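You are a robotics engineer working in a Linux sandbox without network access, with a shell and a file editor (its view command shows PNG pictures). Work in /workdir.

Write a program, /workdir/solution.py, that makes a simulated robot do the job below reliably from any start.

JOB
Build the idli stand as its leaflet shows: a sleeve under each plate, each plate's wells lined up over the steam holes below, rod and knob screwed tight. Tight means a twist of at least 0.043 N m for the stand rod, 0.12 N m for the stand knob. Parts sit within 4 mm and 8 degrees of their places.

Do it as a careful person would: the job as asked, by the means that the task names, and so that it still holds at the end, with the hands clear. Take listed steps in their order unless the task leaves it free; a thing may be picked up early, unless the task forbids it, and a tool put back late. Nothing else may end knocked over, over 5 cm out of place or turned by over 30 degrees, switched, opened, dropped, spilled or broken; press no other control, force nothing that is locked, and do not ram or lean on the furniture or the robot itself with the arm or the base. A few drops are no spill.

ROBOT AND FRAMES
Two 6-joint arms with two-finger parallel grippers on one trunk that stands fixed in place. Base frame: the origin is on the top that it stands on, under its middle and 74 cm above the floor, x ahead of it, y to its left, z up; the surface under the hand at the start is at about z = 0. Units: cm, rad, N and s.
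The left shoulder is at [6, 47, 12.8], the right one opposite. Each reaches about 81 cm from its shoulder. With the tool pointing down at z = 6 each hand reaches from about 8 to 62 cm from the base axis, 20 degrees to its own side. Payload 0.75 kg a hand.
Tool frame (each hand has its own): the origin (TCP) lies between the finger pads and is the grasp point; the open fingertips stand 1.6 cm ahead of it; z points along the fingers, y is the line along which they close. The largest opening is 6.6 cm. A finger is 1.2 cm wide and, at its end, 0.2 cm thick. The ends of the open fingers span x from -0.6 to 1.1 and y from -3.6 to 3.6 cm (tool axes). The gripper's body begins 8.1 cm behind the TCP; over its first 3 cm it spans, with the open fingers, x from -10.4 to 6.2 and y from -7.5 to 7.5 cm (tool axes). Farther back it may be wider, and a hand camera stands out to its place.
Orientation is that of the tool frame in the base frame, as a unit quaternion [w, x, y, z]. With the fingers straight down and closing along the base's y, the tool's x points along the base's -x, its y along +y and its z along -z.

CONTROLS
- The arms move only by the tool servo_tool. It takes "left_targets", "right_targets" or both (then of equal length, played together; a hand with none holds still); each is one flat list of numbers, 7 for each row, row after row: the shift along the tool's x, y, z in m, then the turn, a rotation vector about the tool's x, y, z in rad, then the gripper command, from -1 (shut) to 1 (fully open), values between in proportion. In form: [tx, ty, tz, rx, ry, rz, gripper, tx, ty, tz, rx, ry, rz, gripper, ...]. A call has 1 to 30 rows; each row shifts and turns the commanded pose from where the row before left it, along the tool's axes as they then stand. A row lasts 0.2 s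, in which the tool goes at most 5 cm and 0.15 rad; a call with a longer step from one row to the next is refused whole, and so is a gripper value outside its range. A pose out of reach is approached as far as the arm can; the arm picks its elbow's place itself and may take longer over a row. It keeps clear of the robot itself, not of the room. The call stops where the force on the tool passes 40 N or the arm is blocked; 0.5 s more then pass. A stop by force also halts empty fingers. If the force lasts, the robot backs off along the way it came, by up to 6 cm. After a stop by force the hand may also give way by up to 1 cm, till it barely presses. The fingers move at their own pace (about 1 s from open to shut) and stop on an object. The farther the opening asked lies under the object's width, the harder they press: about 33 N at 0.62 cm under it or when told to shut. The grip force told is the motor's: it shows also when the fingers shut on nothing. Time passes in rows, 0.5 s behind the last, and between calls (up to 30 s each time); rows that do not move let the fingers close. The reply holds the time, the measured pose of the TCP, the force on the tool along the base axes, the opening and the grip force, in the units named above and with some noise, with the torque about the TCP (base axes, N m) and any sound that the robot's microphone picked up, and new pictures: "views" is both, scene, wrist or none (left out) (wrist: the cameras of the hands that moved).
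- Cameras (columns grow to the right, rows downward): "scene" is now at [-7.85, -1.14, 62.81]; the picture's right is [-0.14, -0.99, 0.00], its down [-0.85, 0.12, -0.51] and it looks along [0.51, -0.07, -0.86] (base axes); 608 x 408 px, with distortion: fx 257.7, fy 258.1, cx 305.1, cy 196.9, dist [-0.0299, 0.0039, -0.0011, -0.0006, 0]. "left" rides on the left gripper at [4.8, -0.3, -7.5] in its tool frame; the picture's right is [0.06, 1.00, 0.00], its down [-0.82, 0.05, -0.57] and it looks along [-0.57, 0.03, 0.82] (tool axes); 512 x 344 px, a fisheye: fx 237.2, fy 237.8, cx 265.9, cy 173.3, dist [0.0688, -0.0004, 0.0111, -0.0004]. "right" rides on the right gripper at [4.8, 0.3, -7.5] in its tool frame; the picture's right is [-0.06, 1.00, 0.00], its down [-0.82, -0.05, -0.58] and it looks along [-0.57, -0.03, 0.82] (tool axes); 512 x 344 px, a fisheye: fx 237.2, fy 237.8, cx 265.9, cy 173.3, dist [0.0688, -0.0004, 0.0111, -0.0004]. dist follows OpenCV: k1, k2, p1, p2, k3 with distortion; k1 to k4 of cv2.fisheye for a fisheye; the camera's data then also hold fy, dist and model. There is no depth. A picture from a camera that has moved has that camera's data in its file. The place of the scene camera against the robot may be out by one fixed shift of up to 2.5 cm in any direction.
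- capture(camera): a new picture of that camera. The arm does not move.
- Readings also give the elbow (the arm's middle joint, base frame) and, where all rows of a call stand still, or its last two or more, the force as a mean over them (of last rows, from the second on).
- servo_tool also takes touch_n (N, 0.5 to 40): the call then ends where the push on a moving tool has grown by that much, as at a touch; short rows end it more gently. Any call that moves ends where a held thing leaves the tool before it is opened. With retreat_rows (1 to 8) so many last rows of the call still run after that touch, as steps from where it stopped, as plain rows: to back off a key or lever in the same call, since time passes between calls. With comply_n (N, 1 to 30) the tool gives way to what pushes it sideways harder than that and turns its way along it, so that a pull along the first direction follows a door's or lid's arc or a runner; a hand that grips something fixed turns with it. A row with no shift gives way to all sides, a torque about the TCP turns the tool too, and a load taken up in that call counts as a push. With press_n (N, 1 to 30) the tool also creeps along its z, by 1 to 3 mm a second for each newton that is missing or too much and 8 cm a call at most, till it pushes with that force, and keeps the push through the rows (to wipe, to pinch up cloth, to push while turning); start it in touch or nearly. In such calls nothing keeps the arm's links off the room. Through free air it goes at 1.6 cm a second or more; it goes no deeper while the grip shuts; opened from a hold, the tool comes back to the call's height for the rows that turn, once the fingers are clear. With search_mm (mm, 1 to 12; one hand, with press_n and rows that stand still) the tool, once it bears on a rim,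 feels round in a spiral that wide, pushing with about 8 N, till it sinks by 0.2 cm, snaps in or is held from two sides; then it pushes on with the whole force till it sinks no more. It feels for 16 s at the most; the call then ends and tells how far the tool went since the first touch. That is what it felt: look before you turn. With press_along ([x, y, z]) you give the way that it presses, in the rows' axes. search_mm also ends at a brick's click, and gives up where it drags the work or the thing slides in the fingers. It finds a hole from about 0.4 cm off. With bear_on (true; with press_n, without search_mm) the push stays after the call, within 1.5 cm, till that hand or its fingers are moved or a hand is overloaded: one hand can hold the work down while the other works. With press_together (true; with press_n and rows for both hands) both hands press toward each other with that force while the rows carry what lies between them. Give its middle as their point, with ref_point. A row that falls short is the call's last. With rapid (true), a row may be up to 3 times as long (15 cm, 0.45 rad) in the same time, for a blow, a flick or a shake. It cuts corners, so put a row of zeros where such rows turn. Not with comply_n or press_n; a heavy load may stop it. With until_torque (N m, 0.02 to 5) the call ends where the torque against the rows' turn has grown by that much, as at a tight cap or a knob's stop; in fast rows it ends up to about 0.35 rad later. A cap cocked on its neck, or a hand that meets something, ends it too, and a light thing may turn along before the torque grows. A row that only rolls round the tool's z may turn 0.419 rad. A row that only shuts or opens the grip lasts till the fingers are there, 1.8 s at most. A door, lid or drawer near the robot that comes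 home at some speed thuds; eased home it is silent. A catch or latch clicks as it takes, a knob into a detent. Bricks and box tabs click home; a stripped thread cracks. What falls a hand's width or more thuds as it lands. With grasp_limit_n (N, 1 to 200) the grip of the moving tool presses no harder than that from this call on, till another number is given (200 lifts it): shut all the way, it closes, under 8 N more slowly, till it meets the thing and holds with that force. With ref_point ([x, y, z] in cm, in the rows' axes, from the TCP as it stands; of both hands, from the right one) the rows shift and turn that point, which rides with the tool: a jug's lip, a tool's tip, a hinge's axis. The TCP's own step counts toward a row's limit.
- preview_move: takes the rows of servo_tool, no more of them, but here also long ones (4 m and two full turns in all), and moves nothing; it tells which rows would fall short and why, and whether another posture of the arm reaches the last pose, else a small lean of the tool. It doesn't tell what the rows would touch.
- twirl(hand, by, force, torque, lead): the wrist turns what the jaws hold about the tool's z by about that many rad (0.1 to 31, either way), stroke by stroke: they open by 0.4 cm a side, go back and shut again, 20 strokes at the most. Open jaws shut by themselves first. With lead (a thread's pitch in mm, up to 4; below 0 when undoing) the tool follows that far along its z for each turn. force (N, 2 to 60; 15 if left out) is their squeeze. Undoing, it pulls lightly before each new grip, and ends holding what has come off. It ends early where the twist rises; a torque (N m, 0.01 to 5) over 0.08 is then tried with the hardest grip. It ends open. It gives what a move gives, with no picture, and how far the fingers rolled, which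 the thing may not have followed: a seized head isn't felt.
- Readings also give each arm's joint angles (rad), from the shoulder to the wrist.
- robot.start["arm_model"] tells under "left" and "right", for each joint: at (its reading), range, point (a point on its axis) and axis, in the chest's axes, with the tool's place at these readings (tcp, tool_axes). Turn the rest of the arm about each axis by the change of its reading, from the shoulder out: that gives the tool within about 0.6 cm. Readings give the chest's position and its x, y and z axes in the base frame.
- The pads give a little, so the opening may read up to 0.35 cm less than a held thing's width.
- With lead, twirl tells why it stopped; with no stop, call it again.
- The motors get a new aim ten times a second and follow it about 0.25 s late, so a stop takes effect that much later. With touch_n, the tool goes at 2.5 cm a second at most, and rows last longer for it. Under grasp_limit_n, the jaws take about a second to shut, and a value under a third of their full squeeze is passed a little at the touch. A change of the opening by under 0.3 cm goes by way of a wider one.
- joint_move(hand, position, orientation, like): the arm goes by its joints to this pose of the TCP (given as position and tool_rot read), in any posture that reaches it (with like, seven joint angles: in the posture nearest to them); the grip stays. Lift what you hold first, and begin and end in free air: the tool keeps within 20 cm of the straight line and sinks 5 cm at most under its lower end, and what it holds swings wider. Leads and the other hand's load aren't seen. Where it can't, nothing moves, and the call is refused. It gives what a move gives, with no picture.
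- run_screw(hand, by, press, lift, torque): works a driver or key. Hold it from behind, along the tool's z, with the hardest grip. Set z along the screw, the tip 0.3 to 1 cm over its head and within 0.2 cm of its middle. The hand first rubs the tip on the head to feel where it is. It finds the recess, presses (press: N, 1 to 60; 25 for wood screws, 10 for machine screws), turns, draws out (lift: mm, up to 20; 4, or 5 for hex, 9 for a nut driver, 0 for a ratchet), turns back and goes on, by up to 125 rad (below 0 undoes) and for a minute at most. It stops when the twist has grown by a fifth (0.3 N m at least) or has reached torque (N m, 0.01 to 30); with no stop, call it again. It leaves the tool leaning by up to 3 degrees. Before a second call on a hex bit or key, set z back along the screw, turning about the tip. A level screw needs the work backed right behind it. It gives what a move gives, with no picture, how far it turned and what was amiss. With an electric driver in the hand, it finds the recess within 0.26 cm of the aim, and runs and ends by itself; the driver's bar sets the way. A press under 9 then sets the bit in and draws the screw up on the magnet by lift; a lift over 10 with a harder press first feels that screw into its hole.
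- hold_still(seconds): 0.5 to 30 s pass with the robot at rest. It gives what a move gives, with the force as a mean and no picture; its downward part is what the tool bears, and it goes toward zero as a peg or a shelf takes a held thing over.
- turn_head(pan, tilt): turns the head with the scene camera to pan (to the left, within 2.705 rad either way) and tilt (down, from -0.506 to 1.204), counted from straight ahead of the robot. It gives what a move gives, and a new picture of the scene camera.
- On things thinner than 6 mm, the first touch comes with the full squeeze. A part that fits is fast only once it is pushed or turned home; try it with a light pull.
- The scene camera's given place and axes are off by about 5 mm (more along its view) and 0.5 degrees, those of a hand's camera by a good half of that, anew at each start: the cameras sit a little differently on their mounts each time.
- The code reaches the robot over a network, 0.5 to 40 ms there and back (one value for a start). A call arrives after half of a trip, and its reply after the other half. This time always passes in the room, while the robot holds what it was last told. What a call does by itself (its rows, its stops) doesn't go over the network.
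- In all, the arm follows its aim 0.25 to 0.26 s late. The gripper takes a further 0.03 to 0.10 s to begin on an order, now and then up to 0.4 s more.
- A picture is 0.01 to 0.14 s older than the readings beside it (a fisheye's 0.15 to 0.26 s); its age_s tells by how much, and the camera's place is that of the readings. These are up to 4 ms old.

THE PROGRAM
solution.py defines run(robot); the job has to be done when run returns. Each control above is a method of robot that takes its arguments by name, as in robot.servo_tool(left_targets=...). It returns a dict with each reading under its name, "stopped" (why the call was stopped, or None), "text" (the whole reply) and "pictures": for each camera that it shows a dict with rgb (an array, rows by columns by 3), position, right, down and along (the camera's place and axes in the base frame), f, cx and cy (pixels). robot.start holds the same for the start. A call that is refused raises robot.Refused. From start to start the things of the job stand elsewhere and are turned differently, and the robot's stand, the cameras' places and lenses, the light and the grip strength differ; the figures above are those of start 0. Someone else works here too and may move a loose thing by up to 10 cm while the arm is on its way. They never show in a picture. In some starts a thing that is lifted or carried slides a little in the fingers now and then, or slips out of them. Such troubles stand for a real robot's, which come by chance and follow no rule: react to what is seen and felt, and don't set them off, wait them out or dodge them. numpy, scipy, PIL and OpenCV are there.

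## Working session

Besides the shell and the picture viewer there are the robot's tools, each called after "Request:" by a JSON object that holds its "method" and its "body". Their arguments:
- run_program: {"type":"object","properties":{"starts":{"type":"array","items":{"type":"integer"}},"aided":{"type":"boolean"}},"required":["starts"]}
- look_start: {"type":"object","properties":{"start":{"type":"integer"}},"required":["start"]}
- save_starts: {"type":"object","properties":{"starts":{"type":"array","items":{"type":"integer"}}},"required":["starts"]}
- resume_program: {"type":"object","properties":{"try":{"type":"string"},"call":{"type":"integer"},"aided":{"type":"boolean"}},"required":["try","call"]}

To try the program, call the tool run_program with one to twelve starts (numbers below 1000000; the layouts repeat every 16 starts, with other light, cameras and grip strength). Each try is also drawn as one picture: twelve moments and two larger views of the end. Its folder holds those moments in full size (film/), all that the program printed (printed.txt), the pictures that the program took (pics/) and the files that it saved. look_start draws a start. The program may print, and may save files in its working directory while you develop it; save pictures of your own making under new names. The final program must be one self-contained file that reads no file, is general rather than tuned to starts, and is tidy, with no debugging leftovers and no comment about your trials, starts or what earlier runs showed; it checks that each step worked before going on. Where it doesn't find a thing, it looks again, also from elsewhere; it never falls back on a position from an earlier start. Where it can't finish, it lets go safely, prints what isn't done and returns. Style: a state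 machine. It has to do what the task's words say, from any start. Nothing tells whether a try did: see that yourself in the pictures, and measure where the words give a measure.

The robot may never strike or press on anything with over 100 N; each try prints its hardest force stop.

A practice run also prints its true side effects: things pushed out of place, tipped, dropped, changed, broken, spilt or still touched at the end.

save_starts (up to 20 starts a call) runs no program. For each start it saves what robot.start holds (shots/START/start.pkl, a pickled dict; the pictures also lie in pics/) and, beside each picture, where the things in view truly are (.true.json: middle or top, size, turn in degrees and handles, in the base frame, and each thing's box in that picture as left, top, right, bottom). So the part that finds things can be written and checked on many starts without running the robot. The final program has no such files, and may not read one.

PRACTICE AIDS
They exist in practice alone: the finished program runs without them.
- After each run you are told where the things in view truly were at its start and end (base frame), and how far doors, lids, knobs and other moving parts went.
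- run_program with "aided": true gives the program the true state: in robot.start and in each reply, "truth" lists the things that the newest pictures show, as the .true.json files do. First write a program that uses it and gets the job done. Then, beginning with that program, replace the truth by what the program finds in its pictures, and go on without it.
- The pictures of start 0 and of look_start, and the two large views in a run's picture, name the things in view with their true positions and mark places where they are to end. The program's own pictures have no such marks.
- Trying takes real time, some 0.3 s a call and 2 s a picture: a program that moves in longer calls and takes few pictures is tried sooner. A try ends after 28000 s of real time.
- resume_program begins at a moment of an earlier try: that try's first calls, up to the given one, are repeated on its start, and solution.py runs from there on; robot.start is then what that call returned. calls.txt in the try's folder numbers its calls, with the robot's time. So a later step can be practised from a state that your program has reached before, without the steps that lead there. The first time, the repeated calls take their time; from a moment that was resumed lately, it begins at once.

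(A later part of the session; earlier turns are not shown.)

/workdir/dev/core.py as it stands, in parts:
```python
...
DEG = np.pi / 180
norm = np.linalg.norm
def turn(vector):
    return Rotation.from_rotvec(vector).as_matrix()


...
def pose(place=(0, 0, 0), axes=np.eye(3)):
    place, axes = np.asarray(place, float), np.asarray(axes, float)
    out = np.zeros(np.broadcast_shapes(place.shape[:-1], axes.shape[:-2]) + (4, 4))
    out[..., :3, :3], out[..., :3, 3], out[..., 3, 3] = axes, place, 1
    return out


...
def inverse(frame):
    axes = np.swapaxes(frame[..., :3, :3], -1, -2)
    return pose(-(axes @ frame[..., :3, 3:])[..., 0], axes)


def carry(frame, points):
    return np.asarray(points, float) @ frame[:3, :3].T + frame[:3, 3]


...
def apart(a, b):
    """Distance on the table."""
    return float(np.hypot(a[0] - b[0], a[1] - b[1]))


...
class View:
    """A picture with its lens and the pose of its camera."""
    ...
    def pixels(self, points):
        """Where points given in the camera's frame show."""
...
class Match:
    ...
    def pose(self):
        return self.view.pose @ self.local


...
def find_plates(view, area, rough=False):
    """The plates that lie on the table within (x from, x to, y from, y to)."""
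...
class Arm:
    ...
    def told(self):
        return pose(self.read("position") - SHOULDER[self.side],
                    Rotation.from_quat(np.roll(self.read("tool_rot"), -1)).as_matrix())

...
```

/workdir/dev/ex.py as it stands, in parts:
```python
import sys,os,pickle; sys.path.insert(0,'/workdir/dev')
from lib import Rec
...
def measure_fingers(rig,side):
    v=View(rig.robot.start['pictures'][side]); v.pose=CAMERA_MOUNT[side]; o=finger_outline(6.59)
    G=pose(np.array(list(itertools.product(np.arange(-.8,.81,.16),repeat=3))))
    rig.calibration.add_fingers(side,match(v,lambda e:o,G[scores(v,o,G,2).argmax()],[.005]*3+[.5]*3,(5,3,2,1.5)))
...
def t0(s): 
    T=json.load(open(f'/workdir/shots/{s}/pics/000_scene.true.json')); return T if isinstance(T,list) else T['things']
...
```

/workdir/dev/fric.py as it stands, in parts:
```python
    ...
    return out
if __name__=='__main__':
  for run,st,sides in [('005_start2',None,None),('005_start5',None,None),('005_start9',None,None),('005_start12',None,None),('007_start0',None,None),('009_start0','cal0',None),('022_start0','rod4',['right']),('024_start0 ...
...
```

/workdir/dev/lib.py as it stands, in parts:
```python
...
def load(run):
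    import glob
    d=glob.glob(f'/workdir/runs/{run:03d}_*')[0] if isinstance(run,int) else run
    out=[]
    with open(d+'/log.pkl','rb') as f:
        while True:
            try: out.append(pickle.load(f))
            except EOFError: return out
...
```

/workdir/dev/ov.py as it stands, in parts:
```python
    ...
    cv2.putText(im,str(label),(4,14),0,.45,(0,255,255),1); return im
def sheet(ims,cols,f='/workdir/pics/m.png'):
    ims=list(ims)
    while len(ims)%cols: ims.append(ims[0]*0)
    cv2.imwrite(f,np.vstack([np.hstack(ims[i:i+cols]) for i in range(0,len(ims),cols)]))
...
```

Request:
{"method": "run_program", "body": {"starts": [0,1,2,3,4,5,6,7,8,9,10,11], "aided": true}}

```text
start 0: the program ran to its end; ended at 6 s after 3 calls; force stops 0; side effects: none; picture: runs/025_start0/film.png
truly, at the start (base frame, cm): idli stand foot middle [29.8, 6.6, 0.9], turned -90.0 degrees; spacer sleeve middle [30.9, -3.2, 1.4], turned -56.0 degrees; idli plate middle [29.2, 21.0, 1.2], turned -90.0 degrees; spacer sleeve middle [17.9, 7.9, 1.4], turned -7.0 degrees; idli plate middle [28.7, -20.2, 1.2], turned -68.0 degrees; spacer sleeve middle [41.0, 28.7, 1.4], turned -178.0 degrees; idli plate middle [25.3, 39.4, 1.2], turned -17.0 degrees; spacer sleeve middle [13.3, -8.1, 1.4], turned -135.0 degrees; idli plate middle [26.3, -43.8, 1.2], turned 135.0 degrees; spacer sleeve middle [47.9, -7.0, 1.4], turned 36.0 degrees; idli plate middle [50.0, 39.5, 1.2], turned -3.0 degrees; spacer sleeve middle [13.7, 6.1, 1.4], turned -176.0 degrees; idli plate middle [48.3, -31.2, 1.2], turned 93.0 degrees; stand rod middle [46.0, 14.4, 11.6], turned -91.0 degrees; stand knob middle [13.5, -19.7, 1.6], turned 64.0 degrees; sleeve holder middle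 [46.1, 7.3, 2.0], turned -91.0 degrees
truly, at the end (base frame, cm): idli stand foot middle [29.8, 6.6, 0.9], turned -90.0 degrees; spacer sleeve middle [30.9, -3.2, 1.4], turned -56.0 degrees; idli plate middle [29.2, 21.0, 1.2], turned -90.0 degrees; spacer sleeve middle [17.9, 7.9, 1.4], turned -7.0 degrees; idli plate middle [28.7, -20.2, 1.2], turned -68.0 degrees; spacer sleeve middle [41.0, 28.7, 1.4], turned -178.0 degrees; idli plate middle [25.3, 39.4, 1.2], turned -17.0 degrees; spacer sleeve middle [13.3, -8.1, 1.4], turned -135.0 degrees; idli plate middle [26.3, -43.8, 1.2], turned 135.0 degrees; spacer sleeve middle [47.9, -7.0, 1.4], turned 36.0 degrees; idli plate middle [50.0, 39.5, 1.2], turned -3.0 degrees; spacer sleeve middle [13.7, 6.1, 1.4], turned -176.0 degrees; idli plate middle [48.3, -31.2, 1.2], turned 93.0 degrees; stand rod middle [46.0, 14.4, 11.6], turned -91.0 degrees; stand knob middle [13.5, -19.7, 1.6], turned 64.0 degrees

start 1: the program ran to its end; ended at 6 s after 3 calls; force stops 0; side effects: none; picture: runs/025_start1/film.png
truly, at the start (base frame, cm): idli stand foot middle [23.2, -12.5, 0.9], turned -90.0 degrees; spacer sleeve middle [35.2, -2.1, 2.4], turned -52.0 degrees; idli plate middle [21.5, 9.5, 1.2], turned -168.0 degrees; spacer sleeve middle [2.9, -15.3, 1.4], turned -32.0 degrees; idli plate middle [30.2, -37.3, 1.2], turned -44.0 degrees; spacer sleeve middle [13.3, -31.7, 1.4], turned -170.0 degrees; idli plate middle [16.0, 30.8, 1.2], turned -154.0 degrees; spacer sleeve middle [45.0, -2.6, 1.0], turned 94.0 degrees; idli plate middle [24.3, -59.6, 1.2], turned 114.0 degrees; spacer sleeve middle [24.7, -2.5, 1.4], turned -126.0 degrees; idli plate middle [41.0, 27.9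, 1.2], turned 155.0 degrees; spacer sleeve middle [35.1, -22.6, 1.4], turned 64.0 degrees; idli plate middle [52.6, -46.1, 1.2], turned 55.0 degrees; stand rod middle [38.8, -3.0, 11.6], turned -88.0 degrees; stand knob middle [5.7, -20.7, 1.6], turned -127.0 degrees; sleeve holder middle [39.3, -10.0, 2.0], turned -88.0 degrees
truly, at the end (base frame, cm): idli stand foot middle [23.2, -12.5, 0.9], turned -90.0 degrees; spacer sleeve middle [35.2, -2.1, 2.4], turned -52.0 degrees; idli plate middle [21.5, 9.5, 1.2], turned -168.0 degrees; spacer sleeve middle [2.9, -15.3, 1.4], turned -32.0 degrees; idli plate middle [30.2, -37.3, 1.2], turned -44.0 degrees; spacer sleeve middle [13.3, -31.7, 1.4], turned -170.0 degrees; idli plate middle [16.0, 30.8, 1.2], turned -154.0 degrees; spacer sleeve middle [45.0, -2.6, 1.0], turned 94.0 degrees; idli plate middle [24.3, -59.6, 1.2], turned 114.0 degrees; spacer sleeve middle [24.7, -2.5, 1.4], turned -126.0 degrees; idli plate middle [41.0, 27.9, 1.2], turned 155.0 degrees; spacer sleeve middle [35.1, -22.6, 1.4], turned 64.0 degrees; idli plate middle [52.6, -46.1, 1.2], turned 55.0 degrees; stand rod middle [38.8, -3.0, 11.6], turned -88.0 degrees; stand knob middle [5.7, -20.7, 1.6], turned -127.0 degrees

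start 2: the program ran to its end; ended at 6 s after 3 calls; force stops 0; side effects: none; picture: runs/025_start2/film.png
truly, at the start (base frame, cm): idli stand foot middle [28.1, -0.1, 0.9], turned -104.0 degrees; spacer sleeve middle [42.2, 9.8, 1.4], turned 154.0 degrees; idli plate middle [30.9, 16.7, 1.2], turned -89.0 degrees; spacer sleeve middle [21.7, -12.7, 1.4], turned -112.0 degrees; idli plate middle [31.7, -26.0, 1.2], turned -53.0 degrees; spacer sleeve middle [46.4, -19.7, 1.4], turned 149.0 degrees; idli plate middle [32.9, 34.2, 1.2], turned 108.0 degrees; spacer sleeve middle [17.1, 0.0, 1.4], turned 172.0 degrees; idli plate middle [30.9, -49.0, 1.2], turned -56.0 degrees; spacer sleeve middle [44.2, -15.2, 1.0], turned -178.0 degrees; idli plate middle [55.0, 30.2, 1.2], turned 173.0 degrees; spacer sleeve middle [50.0, 2.0, 1.4], turned -1.0 degrees; idli plate middle [52.1, -34.6, 1.2], turned 8.0 degrees; stand rod middle [41.5, 3.4, 11.6], turned -88.0 degrees; stand knob middle [11.4, -12.0, 1.6], turned -156.0 degrees; sleeve holder middle [42.0, -3.7, 2.0], turned -88.0 degrees
truly, at the end (base frame, cm): idli stand foot middle [28.1, -0.1, 0.9], turned -104.0 degrees; spacer sleeve middle [42.2, 9.8, 1.4], turned 154.0 degrees; idli plate middle [30.9, 16.7, 1.2], turned -89.0 degrees; spacer sleeve middle [21.7, -12.7, 1.4], turned -112.0 degrees; idli plate middle [31.7, -26.0, 1.2], turned -53.0 degrees; spacer sleeve middle [46.4, -19.7, 1.4], turned 149.0 degrees; idli plate middle [32.9, 34.2, 1.2], turned 108.0 degrees; spacer sleeve middle [17.1, 0.0, 1.4], turned 172.0 degrees; idli plate middle [30.9, -49.0, 1.2], turned -56.0 degrees; spacer sleeve middle [44.2, -15.2, 1.0], turned -178.0 degrees; idli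 plate middle [55.0, 30.2, 1.2], turned 173.0 degrees; spacer sleeve middle [50.0, 2.0, 1.4], turned -1.0 degrees; idli plate middle [52.1, -34.6, 1.2], turned 8.0 degrees; stand rod middle [41.5, 3.4, 11.6], turned -88.0 degrees; stand knob middle [11.4, -12.0, 1.6], turned -156.0 degrees

start 3: the program ran to its end; ended at 6 s after 3 calls; force stops 0; side effects: none; picture: runs/025_start3/film.png
truly, at the start (base frame, cm): idli stand foot middle [12.9, -13.9, 0.9], turned -80.0 degrees; spacer sleeve middle [14.0, 2.6, 1.4], turned -107.0 degrees; idli plate middle [29.1, 8.7, 1.2], turned -85.0 degrees; spacer sleeve middle [43.6, -39.1, 1.4], turned -47.0 degrees; idli plate middle [30.6, -27.8, 1.2], turned -75.0 degrees; spacer sleeve middle [30.5, -2.1, 1.4], turned 162.0 degrees; idli plate middle [30.8, 33.7, 1.2], turned -120.0 degrees; spacer sleeve middle [35.7, -10.2, 1.4], turned -136.0 degrees; idli plate middle [24.8, -58.4, 1.2], turned 156.0 degrees; spacer sleeve middle [36.5, -5.3, 1.4], turned -80.0 degrees; idli plate middle [52.5, 29.0, 1.2], turned 74.0 degrees; spacer sleeve middle [28.8, -16.2, 1.4], turned 163.0 degrees; idli plate middle [58.3, -45.3, 1.2], turned 21.0 degrees; stand rod middle [43.5, -0.4, 11.6], turned -90.0 degrees; stand knob middle [9.7, -24.4, 1.6], turned -135.0 degrees; sleeve holder middle [43.7, -7.5, 2.0], turned -90.0 degrees
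truly, at the end (base frame, cm): idli stand foot middle [12.9, -13.9, 0.9], turned -80.0 degrees; spacer sleeve middle [14.0, 2.6, 1.4], turned -107.0 degrees; idli plate middle [29.1, 8.7, 1.2], turned -85.0 degrees; spacer sleeve middle [43.6, -39.1, 1.4], turned -47.0 degrees; idli plate middle [30.6, -27.8, 1.2], turned -75.0 degrees; spacer sleeve middle [30.5, -2.1, 1.4], turned 162.0 degrees; idli plate middle [30.8, 33.7, 1.2], turned -120.0 degrees; spacer sleeve middle [35.7, -10.2, 1.4], turned -136.0 degrees; idli plate middle [24.8, -58.4, 1.2], turned 156.0 degrees; spacer sleeve middle [36.5, -5.3, 1.4], turned -80.0 degrees; idli plate middle [52.5, 29.0, 1.2], turned 74.0 degrees; spacer sleeve middle [28.8, -16.2, 1.4], turned 163.0 degrees; idli plate middle [58.3, -45.3, 1.2], turned 21.0 degrees; stand rod middle [43.5, -0.4, 11.6], turned -90.0 degrees; stand knob middle [9.7, -24.4, 1.6], turned -135.0 degrees

start 4: the program ran to its end; ended at 8 s after 3 calls; force stops 0; side effects: none; picture: runs/025_start4/film.png
truly, at the start (base frame, cm): idli stand foot middle [20.7, 4.6, 0.9], turned 100.0 degrees; spacer sleeve middle [19.0, -6.0, 1.4], turned 157.0 degrees; idli plate middle [14.8, 25.6, 1.2], turned 78.0 degrees; spacer sleeve middle [31.6, 6.9, 1.4], turned 179.0 degrees; idli plate middle [22.9, -20.5, 1.2], turned -162.0 degrees; spacer sleeve middle [39.0, -25.5, 1.4], turned 137.0 degrees; idli plate middle [35.0, 38.6, 1.2], turned -86.0 degrees; spacer sleeve middle [32.9, 12.4, 1.4], turned -130.0 degrees; idli plate middle [27.8, -40.9, 1.2], turned 70.0 degrees; spacer sleeve middle [36.1, -13.0, 1.4], turned 162.0 degrees; idli plate middle [56.2, 34.5, 1.2], turned 113.0 degrees; spacer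 sleeve middle [40.7, -16.4, 1.4], turned 119.0 degrees; idli plate middle [52.3, -38.9, 1.2], turned -176.0 degrees; stand rod middle [43.0, 11.4, 11.6], turned -90.0 degrees; stand knob middle [24.2, -7.3, 1.6], turned -21.0 degrees; sleeve holder middle [43.3, 4.4, 2.0], turned -90.0 degrees
truly, at the end (base frame, cm): idli stand foot middle [20.7, 4.6, 0.9], turned 100.0 degrees; spacer sleeve middle [19.0, -6.0, 1.4], turned 157.0 degrees; idli plate middle [14.8, 25.6, 1.2], turned 78.0 degrees; spacer sleeve middle [31.6, 6.9, 1.4], turned 179.0 degrees; idli plate middle [22.9, -20.5, 1.2], turned -162.0 degrees; spacer sleeve middle [39.0, -25.5, 1.4], turned 137.0 degrees; idli plate middle [35.0, 38.6, 1.2], turned -86.0 degrees; spacer sleeve middle [32.9, 12.4, 1.4], turned -130.0 degrees; idli plate middle [27.8, -40.9, 1.2], turned 70.0 degrees; spacer sleeve middle [36.1, -13.0, 1.4], turned 162.0 degrees; idli plate middle [56.2, 34.5, 1.2], turned 113.0 degrees; spacer sleeve middle [40.7, -16.4, 1.4], turned 119.0 degrees; idli plate middle [52.3, -38.9, 1.2], turned -176.0 degrees; stand rod middle [43.0, 11.4, 11.6], turned -90.0 degrees; stand knob middle [24.2, -7.3, 1.6], turned -21.0 degrees

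start 5: the program ran to its end; ended at 7 s after 3 calls; force stops 0; side effects: none; picture: runs/025_start5/film.png
truly, at the start (base frame, cm): idli stand foot middle [30.6, -6.7, 0.9], turned -71.0 degrees; spacer sleeve middle [36.6, -19.1, 1.4], turned 103.0 degrees; idli plate middle [28.6, 10.6, 1.2], turned -90.0 degrees; spacer sleeve middle [13.4, -14.7, 1.4], turned 170.0 degrees; idli plate middle [32.1, -32.2, 1.2], turned -34.0 degrees; spacer sleeve middle [46.5, -11.6, 2.4], turned -55.0 degrees; idli plate middle [22.6, 30.4, 1.2], turned -55.0 degrees; spacer sleeve middle [17.7, -13.3, 1.4], turned -12.0 degrees; idli plate middle [21.0, -60.3, 1.2], turned 149.0 degrees; spacer sleeve middle [47.9, 11.1, 1.4], turned -141.0 degrees; idli plate middle [48.2, 30.3, 1.2], turned -170.0 degrees; spacer sleeve middle [9.0, -11.3, 1.4], turned -153.0 degrees; idli plate middle [54.7, -42.3, 1.2], turned 113.0 degrees; stand rod middle [44.7, -1.1, 11.6], turned -91.0 degrees; stand knob middle [29.4, -18.8, 1.6], turned -126.0 degrees; sleeve holder middle [44.8, -8.2, 2.0], turned -91.0 degrees
truly, at the end (base frame, cm): idli stand foot middle [30.6, -6.7, 0.9], turned -71.0 degrees; spacer sleeve middle [36.6, -19.1, 1.4], turned 103.0 degrees; idli plate middle [28.6, 10.6, 1.2], turned -90.0 degrees; spacer sleeve middle [13.4, -14.7, 1.4], turned 170.0 degrees; idli plate middle [32.1, -32.2, 1.2], turned -34.0 degrees; spacer sleeve middle [46.5, -11.6, 2.4], turned -55.0 degrees; idli plate middle [22.6, 30.4, 1.2], turned -55.0 degrees; spacer sleeve middle [17.7, -13.3, 1.4], turned -12.0 degrees; idli plate middle [21.0, -60.3, 1.2], turned 149.0 degrees; spacer sleeve middle [47.9, 11.1, 1.4], turned -141.0 degrees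; idli plate middle [48.2, 30.3, 1.2], turned -170.0 degrees; spacer sleeve middle [9.0, -11.3, 1.4], turned -153.0 degrees; idli plate middle [54.7, -42.3, 1.2], turned 113.0 degrees; stand rod middle [44.7, -1.1, 11.6], turned -91.0 degrees; stand knob middle [29.4, -18.8, 1.6], turned -126.0 degrees

start 6: the program ran to its end; ended at 7 s after 3 calls; force stops 0; side effects: none; picture: runs/025_start6/film.png
truly, at the start (base frame, cm): idli stand foot middle [27.4, -7.5, 0.9], turned -89.0 degrees; spacer sleeve middle [32.5, -18.5, 1.4], turned -176.0 degrees; idli plate middle [26.9, 8.5, 1.2], turned -93.0 degrees; spacer sleeve middle [37.9, 18.5, 1.4], turned -50.0 degrees; idli plate middle [31.7, -31.0, 1.2], turned -53.0 degrees; spacer sleeve middle [11.0, -11.0, 1.4], turned -142.0 degrees; idli plate middle [18.8, 28.7, 1.2], turned -84.0 degrees; spacer sleeve middle [40.4, 10.5, 1.4], turned 148.0 degrees; idli plate middle [28.4, -57.3, 1.2], turned -50.0 degrees; spacer sleeve middle [14.5, -4.8, 1.4], turned -41.0 degrees; idli plate middle [52.7, 30.5, 1.2], turned 144.0 degrees; spacer sleeve middle [9.6, -16.1, 1.4], turned 141.0 degrees; idli plate middle [51.2, -42.3, 1.2], turned 78.0 degrees; stand rod middle [44.0, -1.7, 11.6], turned -85.0 degrees; stand knob middle [17.6, -18.7, 1.6], turned 114.0 degrees; sleeve holder middle [44.8, -8.7, 2.0], turned -85.0 degrees
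truly, at the end (base frame, cm): idli stand foot middle [27.4, -7.5, 0.9], turned -89.0 degrees; spacer sleeve middle [32.5, -18.5, 1.4], turned -176.0 degrees; idli plate middle [26.9, 8.5, 1.2], turned -93.0 degrees; spacer sleeve middle [37.9, 18.5, 1.4], turned -50.0 degrees; idli plate middle [31.7, -31.0, 1.2], turned -53.0 degrees; spacer sleeve middle [11.0, -11.0, 1.4], turned -142.0 degrees; idli plate middle [18.8, 28.7, 1.2], turned -84.0 degrees; spacer sleeve middle [40.4, 10.5, 1.4], turned 148.0 degrees; idli plate middle [28.4, -57.3, 1.2], turned -50.0 degrees; spacer sleeve middle [14.5, -4.8, 1.4], turned -41.0 degrees; idli plate middle [52.7, 30.5, 1.2], turned 144.0 degrees; spacer sleeve middle [9.6, -16.1, 1.4], turned 141.0 degrees; idli plate middle [51.2, -42.3, 1.2], turned 78.0 degrees; stand rod middle [44.0, -1.7, 11.6], turned -85.0 degrees; stand knob middle [17.6, -18.7, 1.6], turned 114.0 degrees

start 7: the program ran to its end; ended at 8 s after 3 calls; force stops 0; side effects: none; picture: runs/025_start7/film.png
truly, at the start (base frame, cm): idli stand foot middle [30.2, 0.4, 0.9], turned 165.0 degrees; spacer sleeve middle [41.1, 28.8, 1.4], turned -98.0 degrees; idli plate middle [29.2, 16.0, 1.2], turned -90.0 degrees; spacer sleeve middle [21.6, -9.8, 1.4], turned -157.0 degrees; idli plate middle [34.4, -24.3, 1.2], turned -25.0 degrees; spacer sleeve middle [15.8, -18.6, 1.4], turned 153.0 degrees; idli plate middle [10.6, 28.5, 1.2], turned -165.0 degrees; spacer sleeve middle [43.8, 10.2, 1.4], turned 77.0 degrees; idli plate middle [32.4, -49.9, 1.2], turned -138.0 degrees; spacer sleeve middle [52.0, 26.0, 1.4], turned -87.0 degrees; idli plate middle [36.9, 43.2, 1.2], turned 83.0 degrees; spacer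 sleeve middle [43.7, 18.1, 1.4], turned -46.0 degrees; idli plate middle [56.7, -42.5, 1.2], turned -63.0 degrees; stand rod middle [43.5, 4.6, 11.6], turned -90.0 degrees; stand knob middle [8.0, -0.2, 1.6], turned 70.0 degrees; sleeve holder middle [43.7, -2.4, 2.0], turned -90.0 degrees
truly, at the end (base frame, cm): idli stand foot middle [30.2, 0.4, 0.9], turned 165.0 degrees; spacer sleeve middle [41.1, 28.8, 1.4], turned -98.0 degrees; idli plate middle [29.2, 16.0, 1.2], turned -90.0 degrees; spacer sleeve middle [21.6, -9.8, 1.4], turned -157.0 degrees; idli plate middle [34.4, -24.3, 1.2], turned -25.0 degrees; spacer sleeve middle [15.8, -18.6, 1.4], turned 153.0 degrees; idli plate middle [10.6, 28.5, 1.2], turned -165.0 degrees; spacer sleeve middle [43.8, 10.2, 1.4], turned 77.0 degrees; idli plate middle [32.4, -49.9, 1.2], turned -138.0 degrees; spacer sleeve middle [52.0, 26.0, 1.4], turned -87.0 degrees; idli plate middle [36.9, 43.2, 1.2], turned 83.0 degrees; spacer sleeve middle [43.7, 18.1, 1.4], turned -46.0 degrees; idli plate middle [56.7, -42.5, 1.2], turned -63.0 degrees; stand rod middle [43.5, 4.6, 11.6], turned -90.0 degrees; stand knob middle [8.0, -0.2, 1.6], turned 70.0 degrees

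start 8: the program ran to its end; ended at 5 s after 3 calls; force stops 0; side effects: none; picture: runs/025_start8/film.png
truly, at the start (base frame, cm): idli stand foot middle [18.4, -10.5, 0.9], turned 81.0 degrees; spacer sleeve middle [10.0, -20.7, 1.4], turned -138.0 degrees; idli plate middle [15.4, 7.8, 1.2], turned 6.0 degrees; spacer sleeve middle [6.5, -15.8, 1.4], turned -171.0 degrees; idli plate middle [28.2, -37.0, 1.2], turned -57.0 degrees; spacer sleeve middle [30.7, 8.8, 1.4], turned -36.0 degrees; idli plate middle [16.2, 29.4, 1.2], turned 168.0 degrees; spacer sleeve middle [43.2, -25.5, 1.4], turned 175.0 degrees; idli plate middle [26.5, -60.5, 1.2], turned -176.0 degrees; spacer sleeve middle [32.1, -16.9, 1.4], turned 106.0 degrees; idli plate middle [46.5, 27.8, 1.2], turned -86.0 degrees; spacer sleeve middle [30.1, -22.6, 1.4], turned 6.0 degrees; idli plate middle [50.9, -51.0, 1.2], turned 177.0 degrees; stand rod middle [38.5, -5.4, 11.6], turned -90.0 degrees; stand knob middle [25.1, -22.5, 1.6], turned -173.0 degrees; sleeve holder middle [38.7, -12.4, 2.0], turned -90.0 degrees
truly, at the end (base frame, cm): idli stand foot middle [18.4, -10.5, 0.9], turned 81.0 degrees; spacer sleeve middle [10.0, -20.7, 1.4], turned -138.0 degrees; idli plate middle [15.4, 7.8, 1.2], turned 6.0 degrees; spacer sleeve middle [6.5, -15.8, 1.4], turned -171.0 degrees; idli plate middle [28.2, -37.0, 1.2], turned -57.0 degrees; spacer sleeve middle [30.7, 8.8, 1.4], turned -36.0 degrees; idli plate middle [16.2, 29.4, 1.2], turned 168.0 degrees; spacer sleeve middle [43.2, -25.5, 1.4], turned 175.0 degrees; idli plate middle [26.5, -60.5, 1.2], turned -176.0 degrees; spacer sleeve middle [32.1, -16.9, 1.4], turned 106.0 degrees; idli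 plate middle [46.5, 27.8, 1.2], turned -86.0 degrees; spacer sleeve middle [30.1, -22.6, 1.4], turned 6.0 degrees; idli plate middle [50.9, -51.0, 1.2], turned 177.0 degrees; stand rod middle [38.5, -5.4, 11.6], turned -90.0 degrees; stand knob middle [25.1, -22.5, 1.6], turned -173.0 degrees

start 9: the program ran to its end; ended at 6 s after 3 calls; force stops 0; side effects: none; picture: runs/025_start9/film.png
truly, at the start (base frame, cm): idli stand foot middle [26.3, -13.8, 0.9], turned -98.0 degrees; spacer sleeve middle [19.1, -1.7, 1.4], turned 21.0 degrees; idli plate middle [23.4, 9.0, 1.2], turned -90.0 degrees; spacer sleeve middle [8.6, -2.4, 1.4], turned -24.0 degrees; idli plate middle [28.8, -36.9, 1.2], turned 97.0 degrees; spacer sleeve middle [10.1, -16.8, 1.4], turned -154.0 degrees; idli plate middle [22.4, 31.8, 1.2], turned 143.0 degrees; spacer sleeve middle [42.2, -6.7, 2.4], turned 75.0 degrees; idli plate middle [15.6, -63.7, 1.2], turned 60.0 degrees; spacer sleeve middle [15.8, -24.7, 1.4], turned -103.0 degrees; idli plate middle [47.8, 23.0, 1.2], turned 138.0 degrees; spacer sleeve middle [35.7, 2.0, 1.4], turned -79.0 degrees; idli plate middle [51.0, -44.5, 1.2], turned 75.0 degrees; stand rod middle [38.5, -5.4, 11.6], turned -90.0 degrees; stand knob middle [37.0, -25.1, 1.6], turned 176.0 degrees; sleeve holder middle [38.7, -12.5, 2.0], turned -90.0 degrees
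truly, at the end (base frame, cm): idli stand foot middle [26.3, -13.8, 0.9], turned -98.0 degrees; spacer sleeve middle [19.1, -1.7, 1.4], turned 21.0 degrees; idli plate middle [23.4, 9.0, 1.2], turned -90.0 degrees; spacer sleeve middle [8.6, -2.4, 1.4], turned -24.0 degrees; idli plate middle [28.8, -36.9, 1.2], turned 97.0 degrees; spacer sleeve middle [10.1, -16.8, 1.4], turned -154.0 degrees; idli plate middle [22.4, 31.8, 1.2], turned 143.0 degrees; spacer sleeve middle [42.2, -6.7, 2.4], turned 75.0 degrees; idli plate middle [15.6, -63.7, 1.2], turned 60.0 degrees; spacer sleeve middle [15.8, -24.7, 1.4], turned -103.0 degrees; idli plate middle [47.8, 23.0, 1.2], turned 138.0 degrees; spacer sleeve middle [35.7, 2.0, 1.4], turned -79.0 degrees; idli plate middle [51.0, -44.5, 1.2], turned 75.0 degrees; stand rod middle [38.5, -5.4, 11.6], turned -90.0 degrees; stand knob middle [37.0, -25.1, 1.6], turned 176.0 degrees

start 10: the program ran to its end; ended at 6 s after 3 calls; force stops 0; side effects: none; picture: runs/025_start10/film.png
truly, at the start (base frame, cm): idli stand foot middle [14.3, 0.6, 0.9], turned -123.0 degrees; spacer sleeve middle [46.9, -11.4, 1.4], turned 79.0 degrees; idli plate middle [28.4, 19.0, 1.2], turned -12.0 degrees; spacer sleeve middle [10.8, -15.8, 1.4], turned -90.0 degrees; idli plate middle [31.8, -20.9, 1.2], turned -61.0 degrees; spacer sleeve middle [25.6, -6.7, 1.4], turned -5.0 degrees; idli plate middle [32.5, 44.7, 1.2], turned -85.0 degrees; spacer sleeve middle [43.5, 19.1, 1.4], turned 0.0 degrees; idli plate middle [27.5, -46.1, 1.2], turned -77.0 degrees; spacer sleeve middle [40.9, 26.2, 1.4], turned -168.0 degrees; idli plate middle [55.9, 40.5, 1.2], turned -110.0 degrees; spacer sleeve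 middle [30.4, -3.1, 1.4], turned -71.0 degrees; idli plate middle [52.5, -27.2, 1.2], turned 119.0 degrees; stand rod middle [43.5, 9.6, 11.6], turned -90.0 degrees; stand knob middle [29.8, 2.4, 1.6], turned -130.0 degrees; sleeve holder middle [43.7, 2.5, 2.0], turned -90.0 degrees
truly, at the end (base frame, cm): idli stand foot middle [14.3, 0.6, 0.9], turned -123.0 degrees; spacer sleeve middle [46.9, -11.4, 1.4], turned 79.0 degrees; idli plate middle [28.4, 19.0, 1.2], turned -12.0 degrees; spacer sleeve middle [10.8, -15.8, 1.4], turned -90.0 degrees; idli plate middle [31.8, -20.9, 1.2], turned -61.0 degrees; spacer sleeve middle [25.6, -6.7, 1.4], turned -5.0 degrees; idli plate middle [32.5, 44.7, 1.2], turned -85.0 degrees; spacer sleeve middle [43.5, 19.1, 1.4], turned 0.0 degrees; idli plate middle [27.5, -46.1, 1.2], turned -77.0 degrees; spacer sleeve middle [40.9, 26.2, 1.4], turned -168.0 degrees; idli plate middle [55.9, 40.5, 1.2], turned -110.0 degrees; spacer sleeve middle [30.4, -3.1, 1.4], turned -71.0 degrees; idli plate middle [52.5, -27.2, 1.2], turned 119.0 degrees; stand rod middle [43.5, 9.6, 11.6], turned -90.0 degrees; stand knob middle [29.8, 2.4, 1.6], turned -130.0 degrees

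start 11: the program ran to its end; ended at 8 s after 3 calls; force stops 0; side effects: none; picture: runs/025_start11/film.png
truly, at the start (base frame, cm): idli stand foot middle [22.0, -4.8, 0.9], turned 80.0 degrees; spacer sleeve middle [27.1, 18.8, 1.4], turned -81.0 degrees; idli plate middle [11.7, 14.5, 1.2], turned -180.0 degrees; spacer sleeve middle [27.2, 7.7, 1.4], turned 6.0 degrees; idli plate middle [25.7, -23.9, 1.2], turned -40.0 degrees; spacer sleeve middle [41.1, -2.6, 2.4], turned -98.0 degrees; idli plate middle [24.2, 34.4, 1.2], turned -108.0 degrees; spacer sleeve middle [32.0, -3.5, 1.4], turned -180.0 degrees; idli plate middle [25.1, -44.6, 1.2], turned -11.0 degrees; spacer sleeve middle [39.2, -17.5, 1.4], turned -132.0 degrees; idli plate middle [50.6, 32.1, 1.2], turned 75.0 degrees; spacer sleeve middle [44.2, -15.2, 1.4], turned 22.0 degrees; idli plate middle [44.1, -36.6, 1.2], turned 98.0 degrees; stand rod middle [38.5, 4.6, 11.6], turned -90.0 degrees; stand knob middle [4.1, -9.4, 1.6], turned -94.0 degrees; sleeve holder middle [38.7, -2.5, 2.0], turned -90.0 degrees
truly, at the end (base frame, cm): idli stand foot middle [22.0, -4.8, 0.9], turned 80.0 degrees; spacer sleeve middle [27.1, 18.8, 1.4], turned -81.0 degrees; idli plate middle [11.7, 14.5, 1.2], turned -180.0 degrees; spacer sleeve middle [27.2, 7.7, 1.4], turned 6.0 degrees; idli plate middle [25.7, -23.9, 1.2], turned -40.0 degrees; spacer sleeve middle [41.1, -2.6, 2.4], turned -98.0 degrees; idli plate middle [24.2, 34.4, 1.2], turned -108.0 degrees; spacer sleeve middle [32.0, -3.5, 1.4], turned -180.0 degrees; idli plate middle [25.1, -44.6, 1.2], turned -11.0 degrees; spacer sleeve middle [39.2, -17.5, 1.4], turned -132.0 degrees; idli plate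 middle [50.6, 32.1, 1.2], turned 75.0 degrees; spacer sleeve middle [44.2, -15.2, 1.4], turned 22.0 degrees; idli plate middle [44.1, -36.6, 1.2], turned 98.0 degrees; stand rod middle [38.5, 4.6, 11.6], turned -90.0 degrees; stand knob middle [4.1, -9.4, 1.6], turned -94.0 degrees
```

Request:
{"method": "run_program", "body": {"starts": [12,13,14,15], "aided": true}}

```text
start 12: the program ran to its end; ended at 7 s after 3 calls; force stops 0; side effects: none; picture: runs/026_start12/film.png
truly, at the start (base frame, cm): idli stand foot middle [30.3, 3.0, 0.9], turned -95.0 degrees; spacer sleeve middle [46.8, 24.6, 1.4], turned -105.0 degrees; idli plate middle [27.4, 25.9, 1.2], turned -86.0 degrees; spacer sleeve middle [38.1, 20.2, 1.4], turned -78.0 degrees; idli plate middle [24.9, -21.8, 1.2], turned 16.0 degrees; spacer sleeve middle [50.2, 5.7, 1.4], turned -14.0 degrees; idli plate middle [25.9, 44.4, 1.2], turned 63.0 degrees; spacer sleeve middle [44.2, -19.4, 1.4], turned -23.0 degrees; idli plate middle [25.4, -45.5, 1.2], turned 12.0 degrees; spacer sleeve middle [43.8, 18.9, 1.4], turned -36.0 degrees; idli plate middle [50.3, 46.6, 1.2], turned 88.0 degrees; spacer sleeve middle [16.0, 4.5, 1.4], turned -175.0 degrees; idli plate middle [47.3, -39.8, 1.2], turned 155.0 degrees; stand rod middle [42.6, 9.2, 11.6], turned -91.0 degrees; stand knob middle [22.2, -9.5, 1.6], turned -165.0 degrees; sleeve holder middle [42.7, 2.2, 2.0], turned -91.0 degrees
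truly, at the end (base frame, cm): idli stand foot middle [30.3, 3.0, 0.9], turned -95.0 degrees; spacer sleeve middle [46.8, 24.6, 1.4], turned -105.0 degrees; idli plate middle [27.4, 25.9, 1.2], turned -86.0 degrees; spacer sleeve middle [38.1, 20.2, 1.4], turned -78.0 degrees; idli plate middle [24.9, -21.8, 1.2], turned 16.0 degrees; spacer sleeve middle [50.2, 5.7, 1.4], turned -14.0 degrees; idli plate middle [25.9, 44.4, 1.2], turned 63.0 degrees; spacer sleeve middle [44.2, -19.4, 1.4], turned -23.0 degrees; idli plate middle [25.4, -45.5, 1.2], turned 12.0 degrees; spacer sleeve middle [43.8, 18.9, 1.4], turned -36.0 degrees; idli plate middle [50.3, 46.6, 1.2], turned 88.0 degrees; spacer sleeve middle [16.0, 4.5, 1.4], turned -175.0 degrees; idli plate middle [47.3, -39.8, 1.2], turned 155.0 degrees; stand rod middle [42.6, 9.2, 11.6], turned -91.0 degrees; stand knob middle [22.2, -9.5, 1.6], turned -165.0 degrees

start 13: the program ran to its end; ended at 7 s after 3 calls; force stops 0; side effects: none; picture: runs/026_start13/film.png
truly, at the start (base frame, cm): idli stand foot middle [13.2, -1.3, 0.9], turned -100.0 degrees; spacer sleeve middle [32.4, -32.7, 1.4], turned 25.0 degrees; idli plate middle [20.3, 16.3, 1.2], turned -171.0 degrees; spacer sleeve middle [45.1, 4.6, 1.4], turned -83.0 degrees; idli plate middle [19.8, -29.8, 1.2], turned -78.0 degrees; spacer sleeve middle [34.3, 11.7, 1.4], turned -72.0 degrees; idli plate middle [32.0, 38.6, 1.2], turned 90.0 degrees; spacer sleeve middle [25.1, -5.9, 1.4], turned -119.0 degrees; idli plate middle [25.2, -56.2, 1.2], turned -65.0 degrees; spacer sleeve middle [27.9, -14.2, 1.4], turned -38.0 degrees; idli plate middle [52.9, 21.8, 1.2], turned 18.0 degrees; spacer sleeve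 middle [17.9, -13.6, 1.4], turned 84.0 degrees; idli plate middle [47.7, -47.2, 1.2], turned -28.0 degrees; stand rod middle [40.6, -0.9, 11.6], turned -94.0 degrees; stand knob middle [31.0, -4.0, 1.6], turned 36.0 degrees; sleeve holder middle [40.4, -8.0, 2.0], turned -94.0 degrees
truly, at the end (base frame, cm): idli stand foot middle [13.2, -1.3, 0.9], turned -100.0 degrees; spacer sleeve middle [32.4, -32.7, 1.4], turned 25.0 degrees; idli plate middle [20.3, 16.3, 1.2], turned -171.0 degrees; spacer sleeve middle [45.1, 4.6, 1.4], turned -83.0 degrees; idli plate middle [19.8, -29.8, 1.2], turned -78.0 degrees; spacer sleeve middle [34.3, 11.7, 1.4], turned -72.0 degrees; idli plate middle [32.0, 38.6, 1.2], turned 90.0 degrees; spacer sleeve middle [25.1, -5.9, 1.4], turned -119.0 degrees; idli plate middle [25.2, -56.2, 1.2], turned -65.0 degrees; spacer sleeve middle [27.9, -14.2, 1.4], turned -38.0 degrees; idli plate middle [52.9, 21.8, 1.2], turned 18.0 degrees; spacer sleeve middle [17.9, -13.6, 1.4], turned 84.0 degrees; idli plate middle [47.7, -47.2, 1.2], turned -28.0 degrees; stand rod middle [40.6, -0.9, 11.6], turned -94.0 degrees; stand knob middle [31.0, -4.0, 1.6], turned 36.0 degrees

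start 14: the program ran to its end; ended at 8 s after 3 calls; force stops 0; side effects: none; picture: runs/026_start14/film.png
truly, at the start (base frame, cm): idli stand foot middle [18.6, -12.9, 0.9], turned 61.0 degrees; spacer sleeve middle [42.0, -16.7, 2.4], turned -23.0 degrees; idli plate middle [27.1, 5.6, 1.2], turned -88.0 degrees; spacer sleeve middle [43.3, 0.0, 1.4], turned 7.0 degrees; idli plate middle [26.3, -38.6, 1.2], turned -63.0 degrees; spacer sleeve middle [42.6, -10.3, 2.4], turned 32.0 degrees; idli plate middle [7.0, 24.9, 1.2], turned -84.0 degrees; spacer sleeve middle [30.7, -18.4, 1.4], turned 94.0 degrees; idli plate middle [22.1, -59.9, 1.2], turned -72.0 degrees; spacer sleeve middle [44.1, -26.4, 1.4], turned 146.0 degrees; idli plate middle [37.9, 28.0, 1.2], turned -23.0 degrees; spacer sleeve middle [27.4, -25.5, 1.4], turned 66.0 degrees; idli plate middle [46.9, -49.6, 1.2], turned 80.0 degrees; stand rod middle [38.5, -5.4, 11.6], turned -90.0 degrees; stand knob middle [9.4, -32.6, 1.6], turned -119.0 degrees; sleeve holder middle [38.7, -12.5, 2.0], turned -90.0 degrees
truly, at the end (base frame, cm): idli stand foot middle [18.6, -12.9, 0.9], turned 61.0 degrees; spacer sleeve middle [42.0, -16.7, 2.4], turned -23.0 degrees; idli plate middle [27.1, 5.6, 1.2], turned -88.0 degrees; spacer sleeve middle [43.3, 0.0, 1.4], turned 7.0 degrees; idli plate middle [26.3, -38.6, 1.2], turned -63.0 degrees; spacer sleeve middle [42.6, -10.3, 2.4], turned 32.0 degrees; idli plate middle [7.0, 24.9, 1.2], turned -84.0 degrees; spacer sleeve middle [30.7, -18.4, 1.4], turned 94.0 degrees; idli plate middle [22.1, -59.9, 1.2], turned -72.0 degrees; spacer sleeve middle [44.1, -26.4, 1.4], turned 146.0 degrees; idli plate middle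 [37.9, 28.0, 1.2], turned -23.0 degrees; spacer sleeve middle [27.4, -25.5, 1.4], turned 66.0 degrees; idli plate middle [46.9, -49.6, 1.2], turned 80.0 degrees; stand rod middle [38.5, -5.4, 11.6], turned -90.0 degrees; stand knob middle [9.4, -32.6, 1.6], turned -119.0 degrees

start 15: the program ran to its end; ended at 7 s after 3 calls; force stops 0; side effects: none; picture: runs/026_start15/film.png
truly, at the start (base frame, cm): idli stand foot middle [23.5, -9.5, 0.9], turned -79.0 degrees; spacer sleeve middle [31.7, 3.1, 1.4], turned 137.0 degrees; idli plate middle [17.7, 7.3, 1.2], turned 83.0 degrees; spacer sleeve middle [34.4, -16.3, 1.4], turned -48.0 degrees; idli plate middle [21.5, -30.7, 1.2], turned -141.0 degrees; spacer sleeve middle [31.9, 9.7, 1.4], turned 65.0 degrees; idli plate middle [20.5, 30.9, 1.2], turned 0.0 degrees; spacer sleeve middle [37.9, 6.4, 1.4], turned -102.0 degrees; idli plate middle [29.6, -51.3, 1.2], turned -5.0 degrees; spacer sleeve middle [48.9, 3.9, 1.4], turned 135.0 degrees; idli plate middle [47.9, 24.9, 1.2], turned -100.0 degrees; spacer sleeve middle [33.3, -7.4, 1.4], turned 68.0 degrees; idli plate middle [57.3, -40.5, 1.2], turned -158.0 degrees; stand rod middle [44.1, -3.8, 11.6], turned -80.0 degrees; stand knob middle [41.1, -28.1, 1.6], turned -140.0 degrees; sleeve holder middle [45.5, -10.7, 2.0], turned -80.0 degrees
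truly, at the end (base frame, cm): idli stand foot middle [23.5, -9.5, 0.9], turned -79.0 degrees; spacer sleeve middle [31.7, 3.1, 1.4], turned 137.0 degrees; idli plate middle [17.7, 7.3, 1.2], turned 83.0 degrees; spacer sleeve middle [34.4, -16.3, 1.4], turned -48.0 degrees; idli plate middle [21.5, -30.7, 1.2], turned -141.0 degrees; spacer sleeve middle [31.9, 9.7, 1.4], turned 65.0 degrees; idli plate middle [20.5, 30.9, 1.2], turned 0.0 degrees; spacer sleeve middle [37.9, 6.4, 1.4], turned -102.0 degrees; idli plate middle [29.6, -51.3, 1.2], turned -5.0 degrees; spacer sleeve middle [48.9, 3.9, 1.4], turned 135.0 degrees; idli plate middle [47.9, 24.9, 1.2], turned -100.0 degrees; spacer sleeve middle [33.3, -7.4, 1.4], turned 68.0 degrees; idli plate middle [57.3, -40.5, 1.2], turned -158.0 degrees; stand rod middle [44.1, -3.8, 11.6], turned -80.0 degrees; stand knob middle [41.1, -28.1, 1.6], turned -140.0 degrees
```

```bash
cd /workdir && cat > dev/surv.py <<'E'
import sys,pickle,json,glob; sys.path.insert(0,'/workdir/dev')
from lib import load
from ex import *
def survey(s,fix=True):
    L=load(f'/workdir/runs/{25 if s<12 else 26:03d}_start{s}'); r=L[-1][2]; v=View(r['pictures']['scene']); T=t0(s)
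    for t in r['truth']:
        if not any(norm(np.subtract(t['centre'],u['centre']))<.5 for u in T): T.append(t)
    if not fix: return r,v,T
    P=find_plates(v,(-5,70,-75,65),True); pl=[t for t in T if t['name']=='idli plate']
    pr=[(p,min(pl,key=lambda t:apart(t['centre'],p.pose[:3,3]))) for p in P]
    f=lambda x:np.concatenate([(lambda c:v.pixels(carry(inverse(c),[*t['centre'][:2],1.5]))-v.pixels(carry(p.local,[0,0,1.5])))(pose(v.told[:3,3]+x[3:],turn(x[:3])@v.told[:3,:3])) for p,t in pr]+[x/([.02]*3+[3]*3)])
    x=least_squares(f,np.zeros(6)).x; v.pose=pose(v.told[:3,3]+x[3:],turn(x[:3])@v.told[:3,:3]); v.np=len(P); v.x=x; return r,v,T
if __name__=='__main__':
    ims=[]
    for s in range(16):
        r,v,T=survey(s); print(s,v.np,len(T),v.x[:3]/DEG,v.x[3:],v.told[:3,3])
        im=v.rgb[20:330,40:570].astype(np.uint8)[...,::-1].copy(); cv2.putText(im,str(s),(4,14),0,.5,(0,255,255),1); ims.append(im)
    cv2.imwrite('/workdir/pics/m.png',np.vstack([np.hstack(ims[i:i+4]) for i in range(0,16,4)]))
E
export OMP_NUM_THREADS=1; time python3 dev/surv.py
```

```text
0 6 16 [-0.07  0.2  -0.43] [-1.62  0.64  0.57] [-7.49 -0.01 63.08]
1 6 16 [ 0.2   0.1  -0.07] [ 1.69 -0.27  0.77] [-7.49 -0.01 63.08]
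2 6 16 [ 0.23 -0.35  0.08] [1.01 1.72 0.27] [-7.5   0.   63.07]
3 6 16 [-0.52  0.15 -0.08] [-0.4 -1.4  0.1] [-7.49 -0.01 63.07]
4 6 16 [-0.02  0.17  0.31] [ 0.14  0.98 -0.24] [-7.49 -0.01 63.08]
5 6 16 [-0.28  0.04  0.18] [ 1.48  0.28 -0.26] [-7.49 -0.01 63.07]
6 6 16 [ 0.17  0.13 -0.31] [-1.7   0.03  0.46] [-7.5  -0.01 63.07]
7 6 16 [0.04 0.12 0.01] [-1.93  0.16  1.21] [-7.5   0.01 63.07]
8 6 16 [-0.35  0.03 -0.03] [-0.39  0.97  0.46] [-7.51 -0.01 63.06]
9 6 16 [-0.11 -0.17  0.06] [-0.36  1.33  0.67] [-7.48  0.01 63.08]
10 6 16 [-0.29  0.13 -0.01] [-1.58 -1.58  0.14] [-7.5  -0.   63.07]
11 6 16 [-0.25  0.12  0.27] [0.65 1.46 0.86] [-7.49 -0.01 63.07]
12 6 16 [ 0.54 -0.05  0.05] [-0.52  1.79  0.77] [-7.49 -0.01 63.08]
13 6 16 [0.42 0.   0.15] [-1.27  1.13  0.13] [-7.5  -0.01 63.06]
14 6 16 [0.   0.09 0.41] [-0.84  0.18  0.19] [-7.5   0.01 63.07]
15 6 16 [-0.05  0.07  0.13] [-1.68  0.36  0.68] [-7.49 -0.01 63.08]
real	0m7.888s
user	0m7.466s
sys	0m0.193s
```

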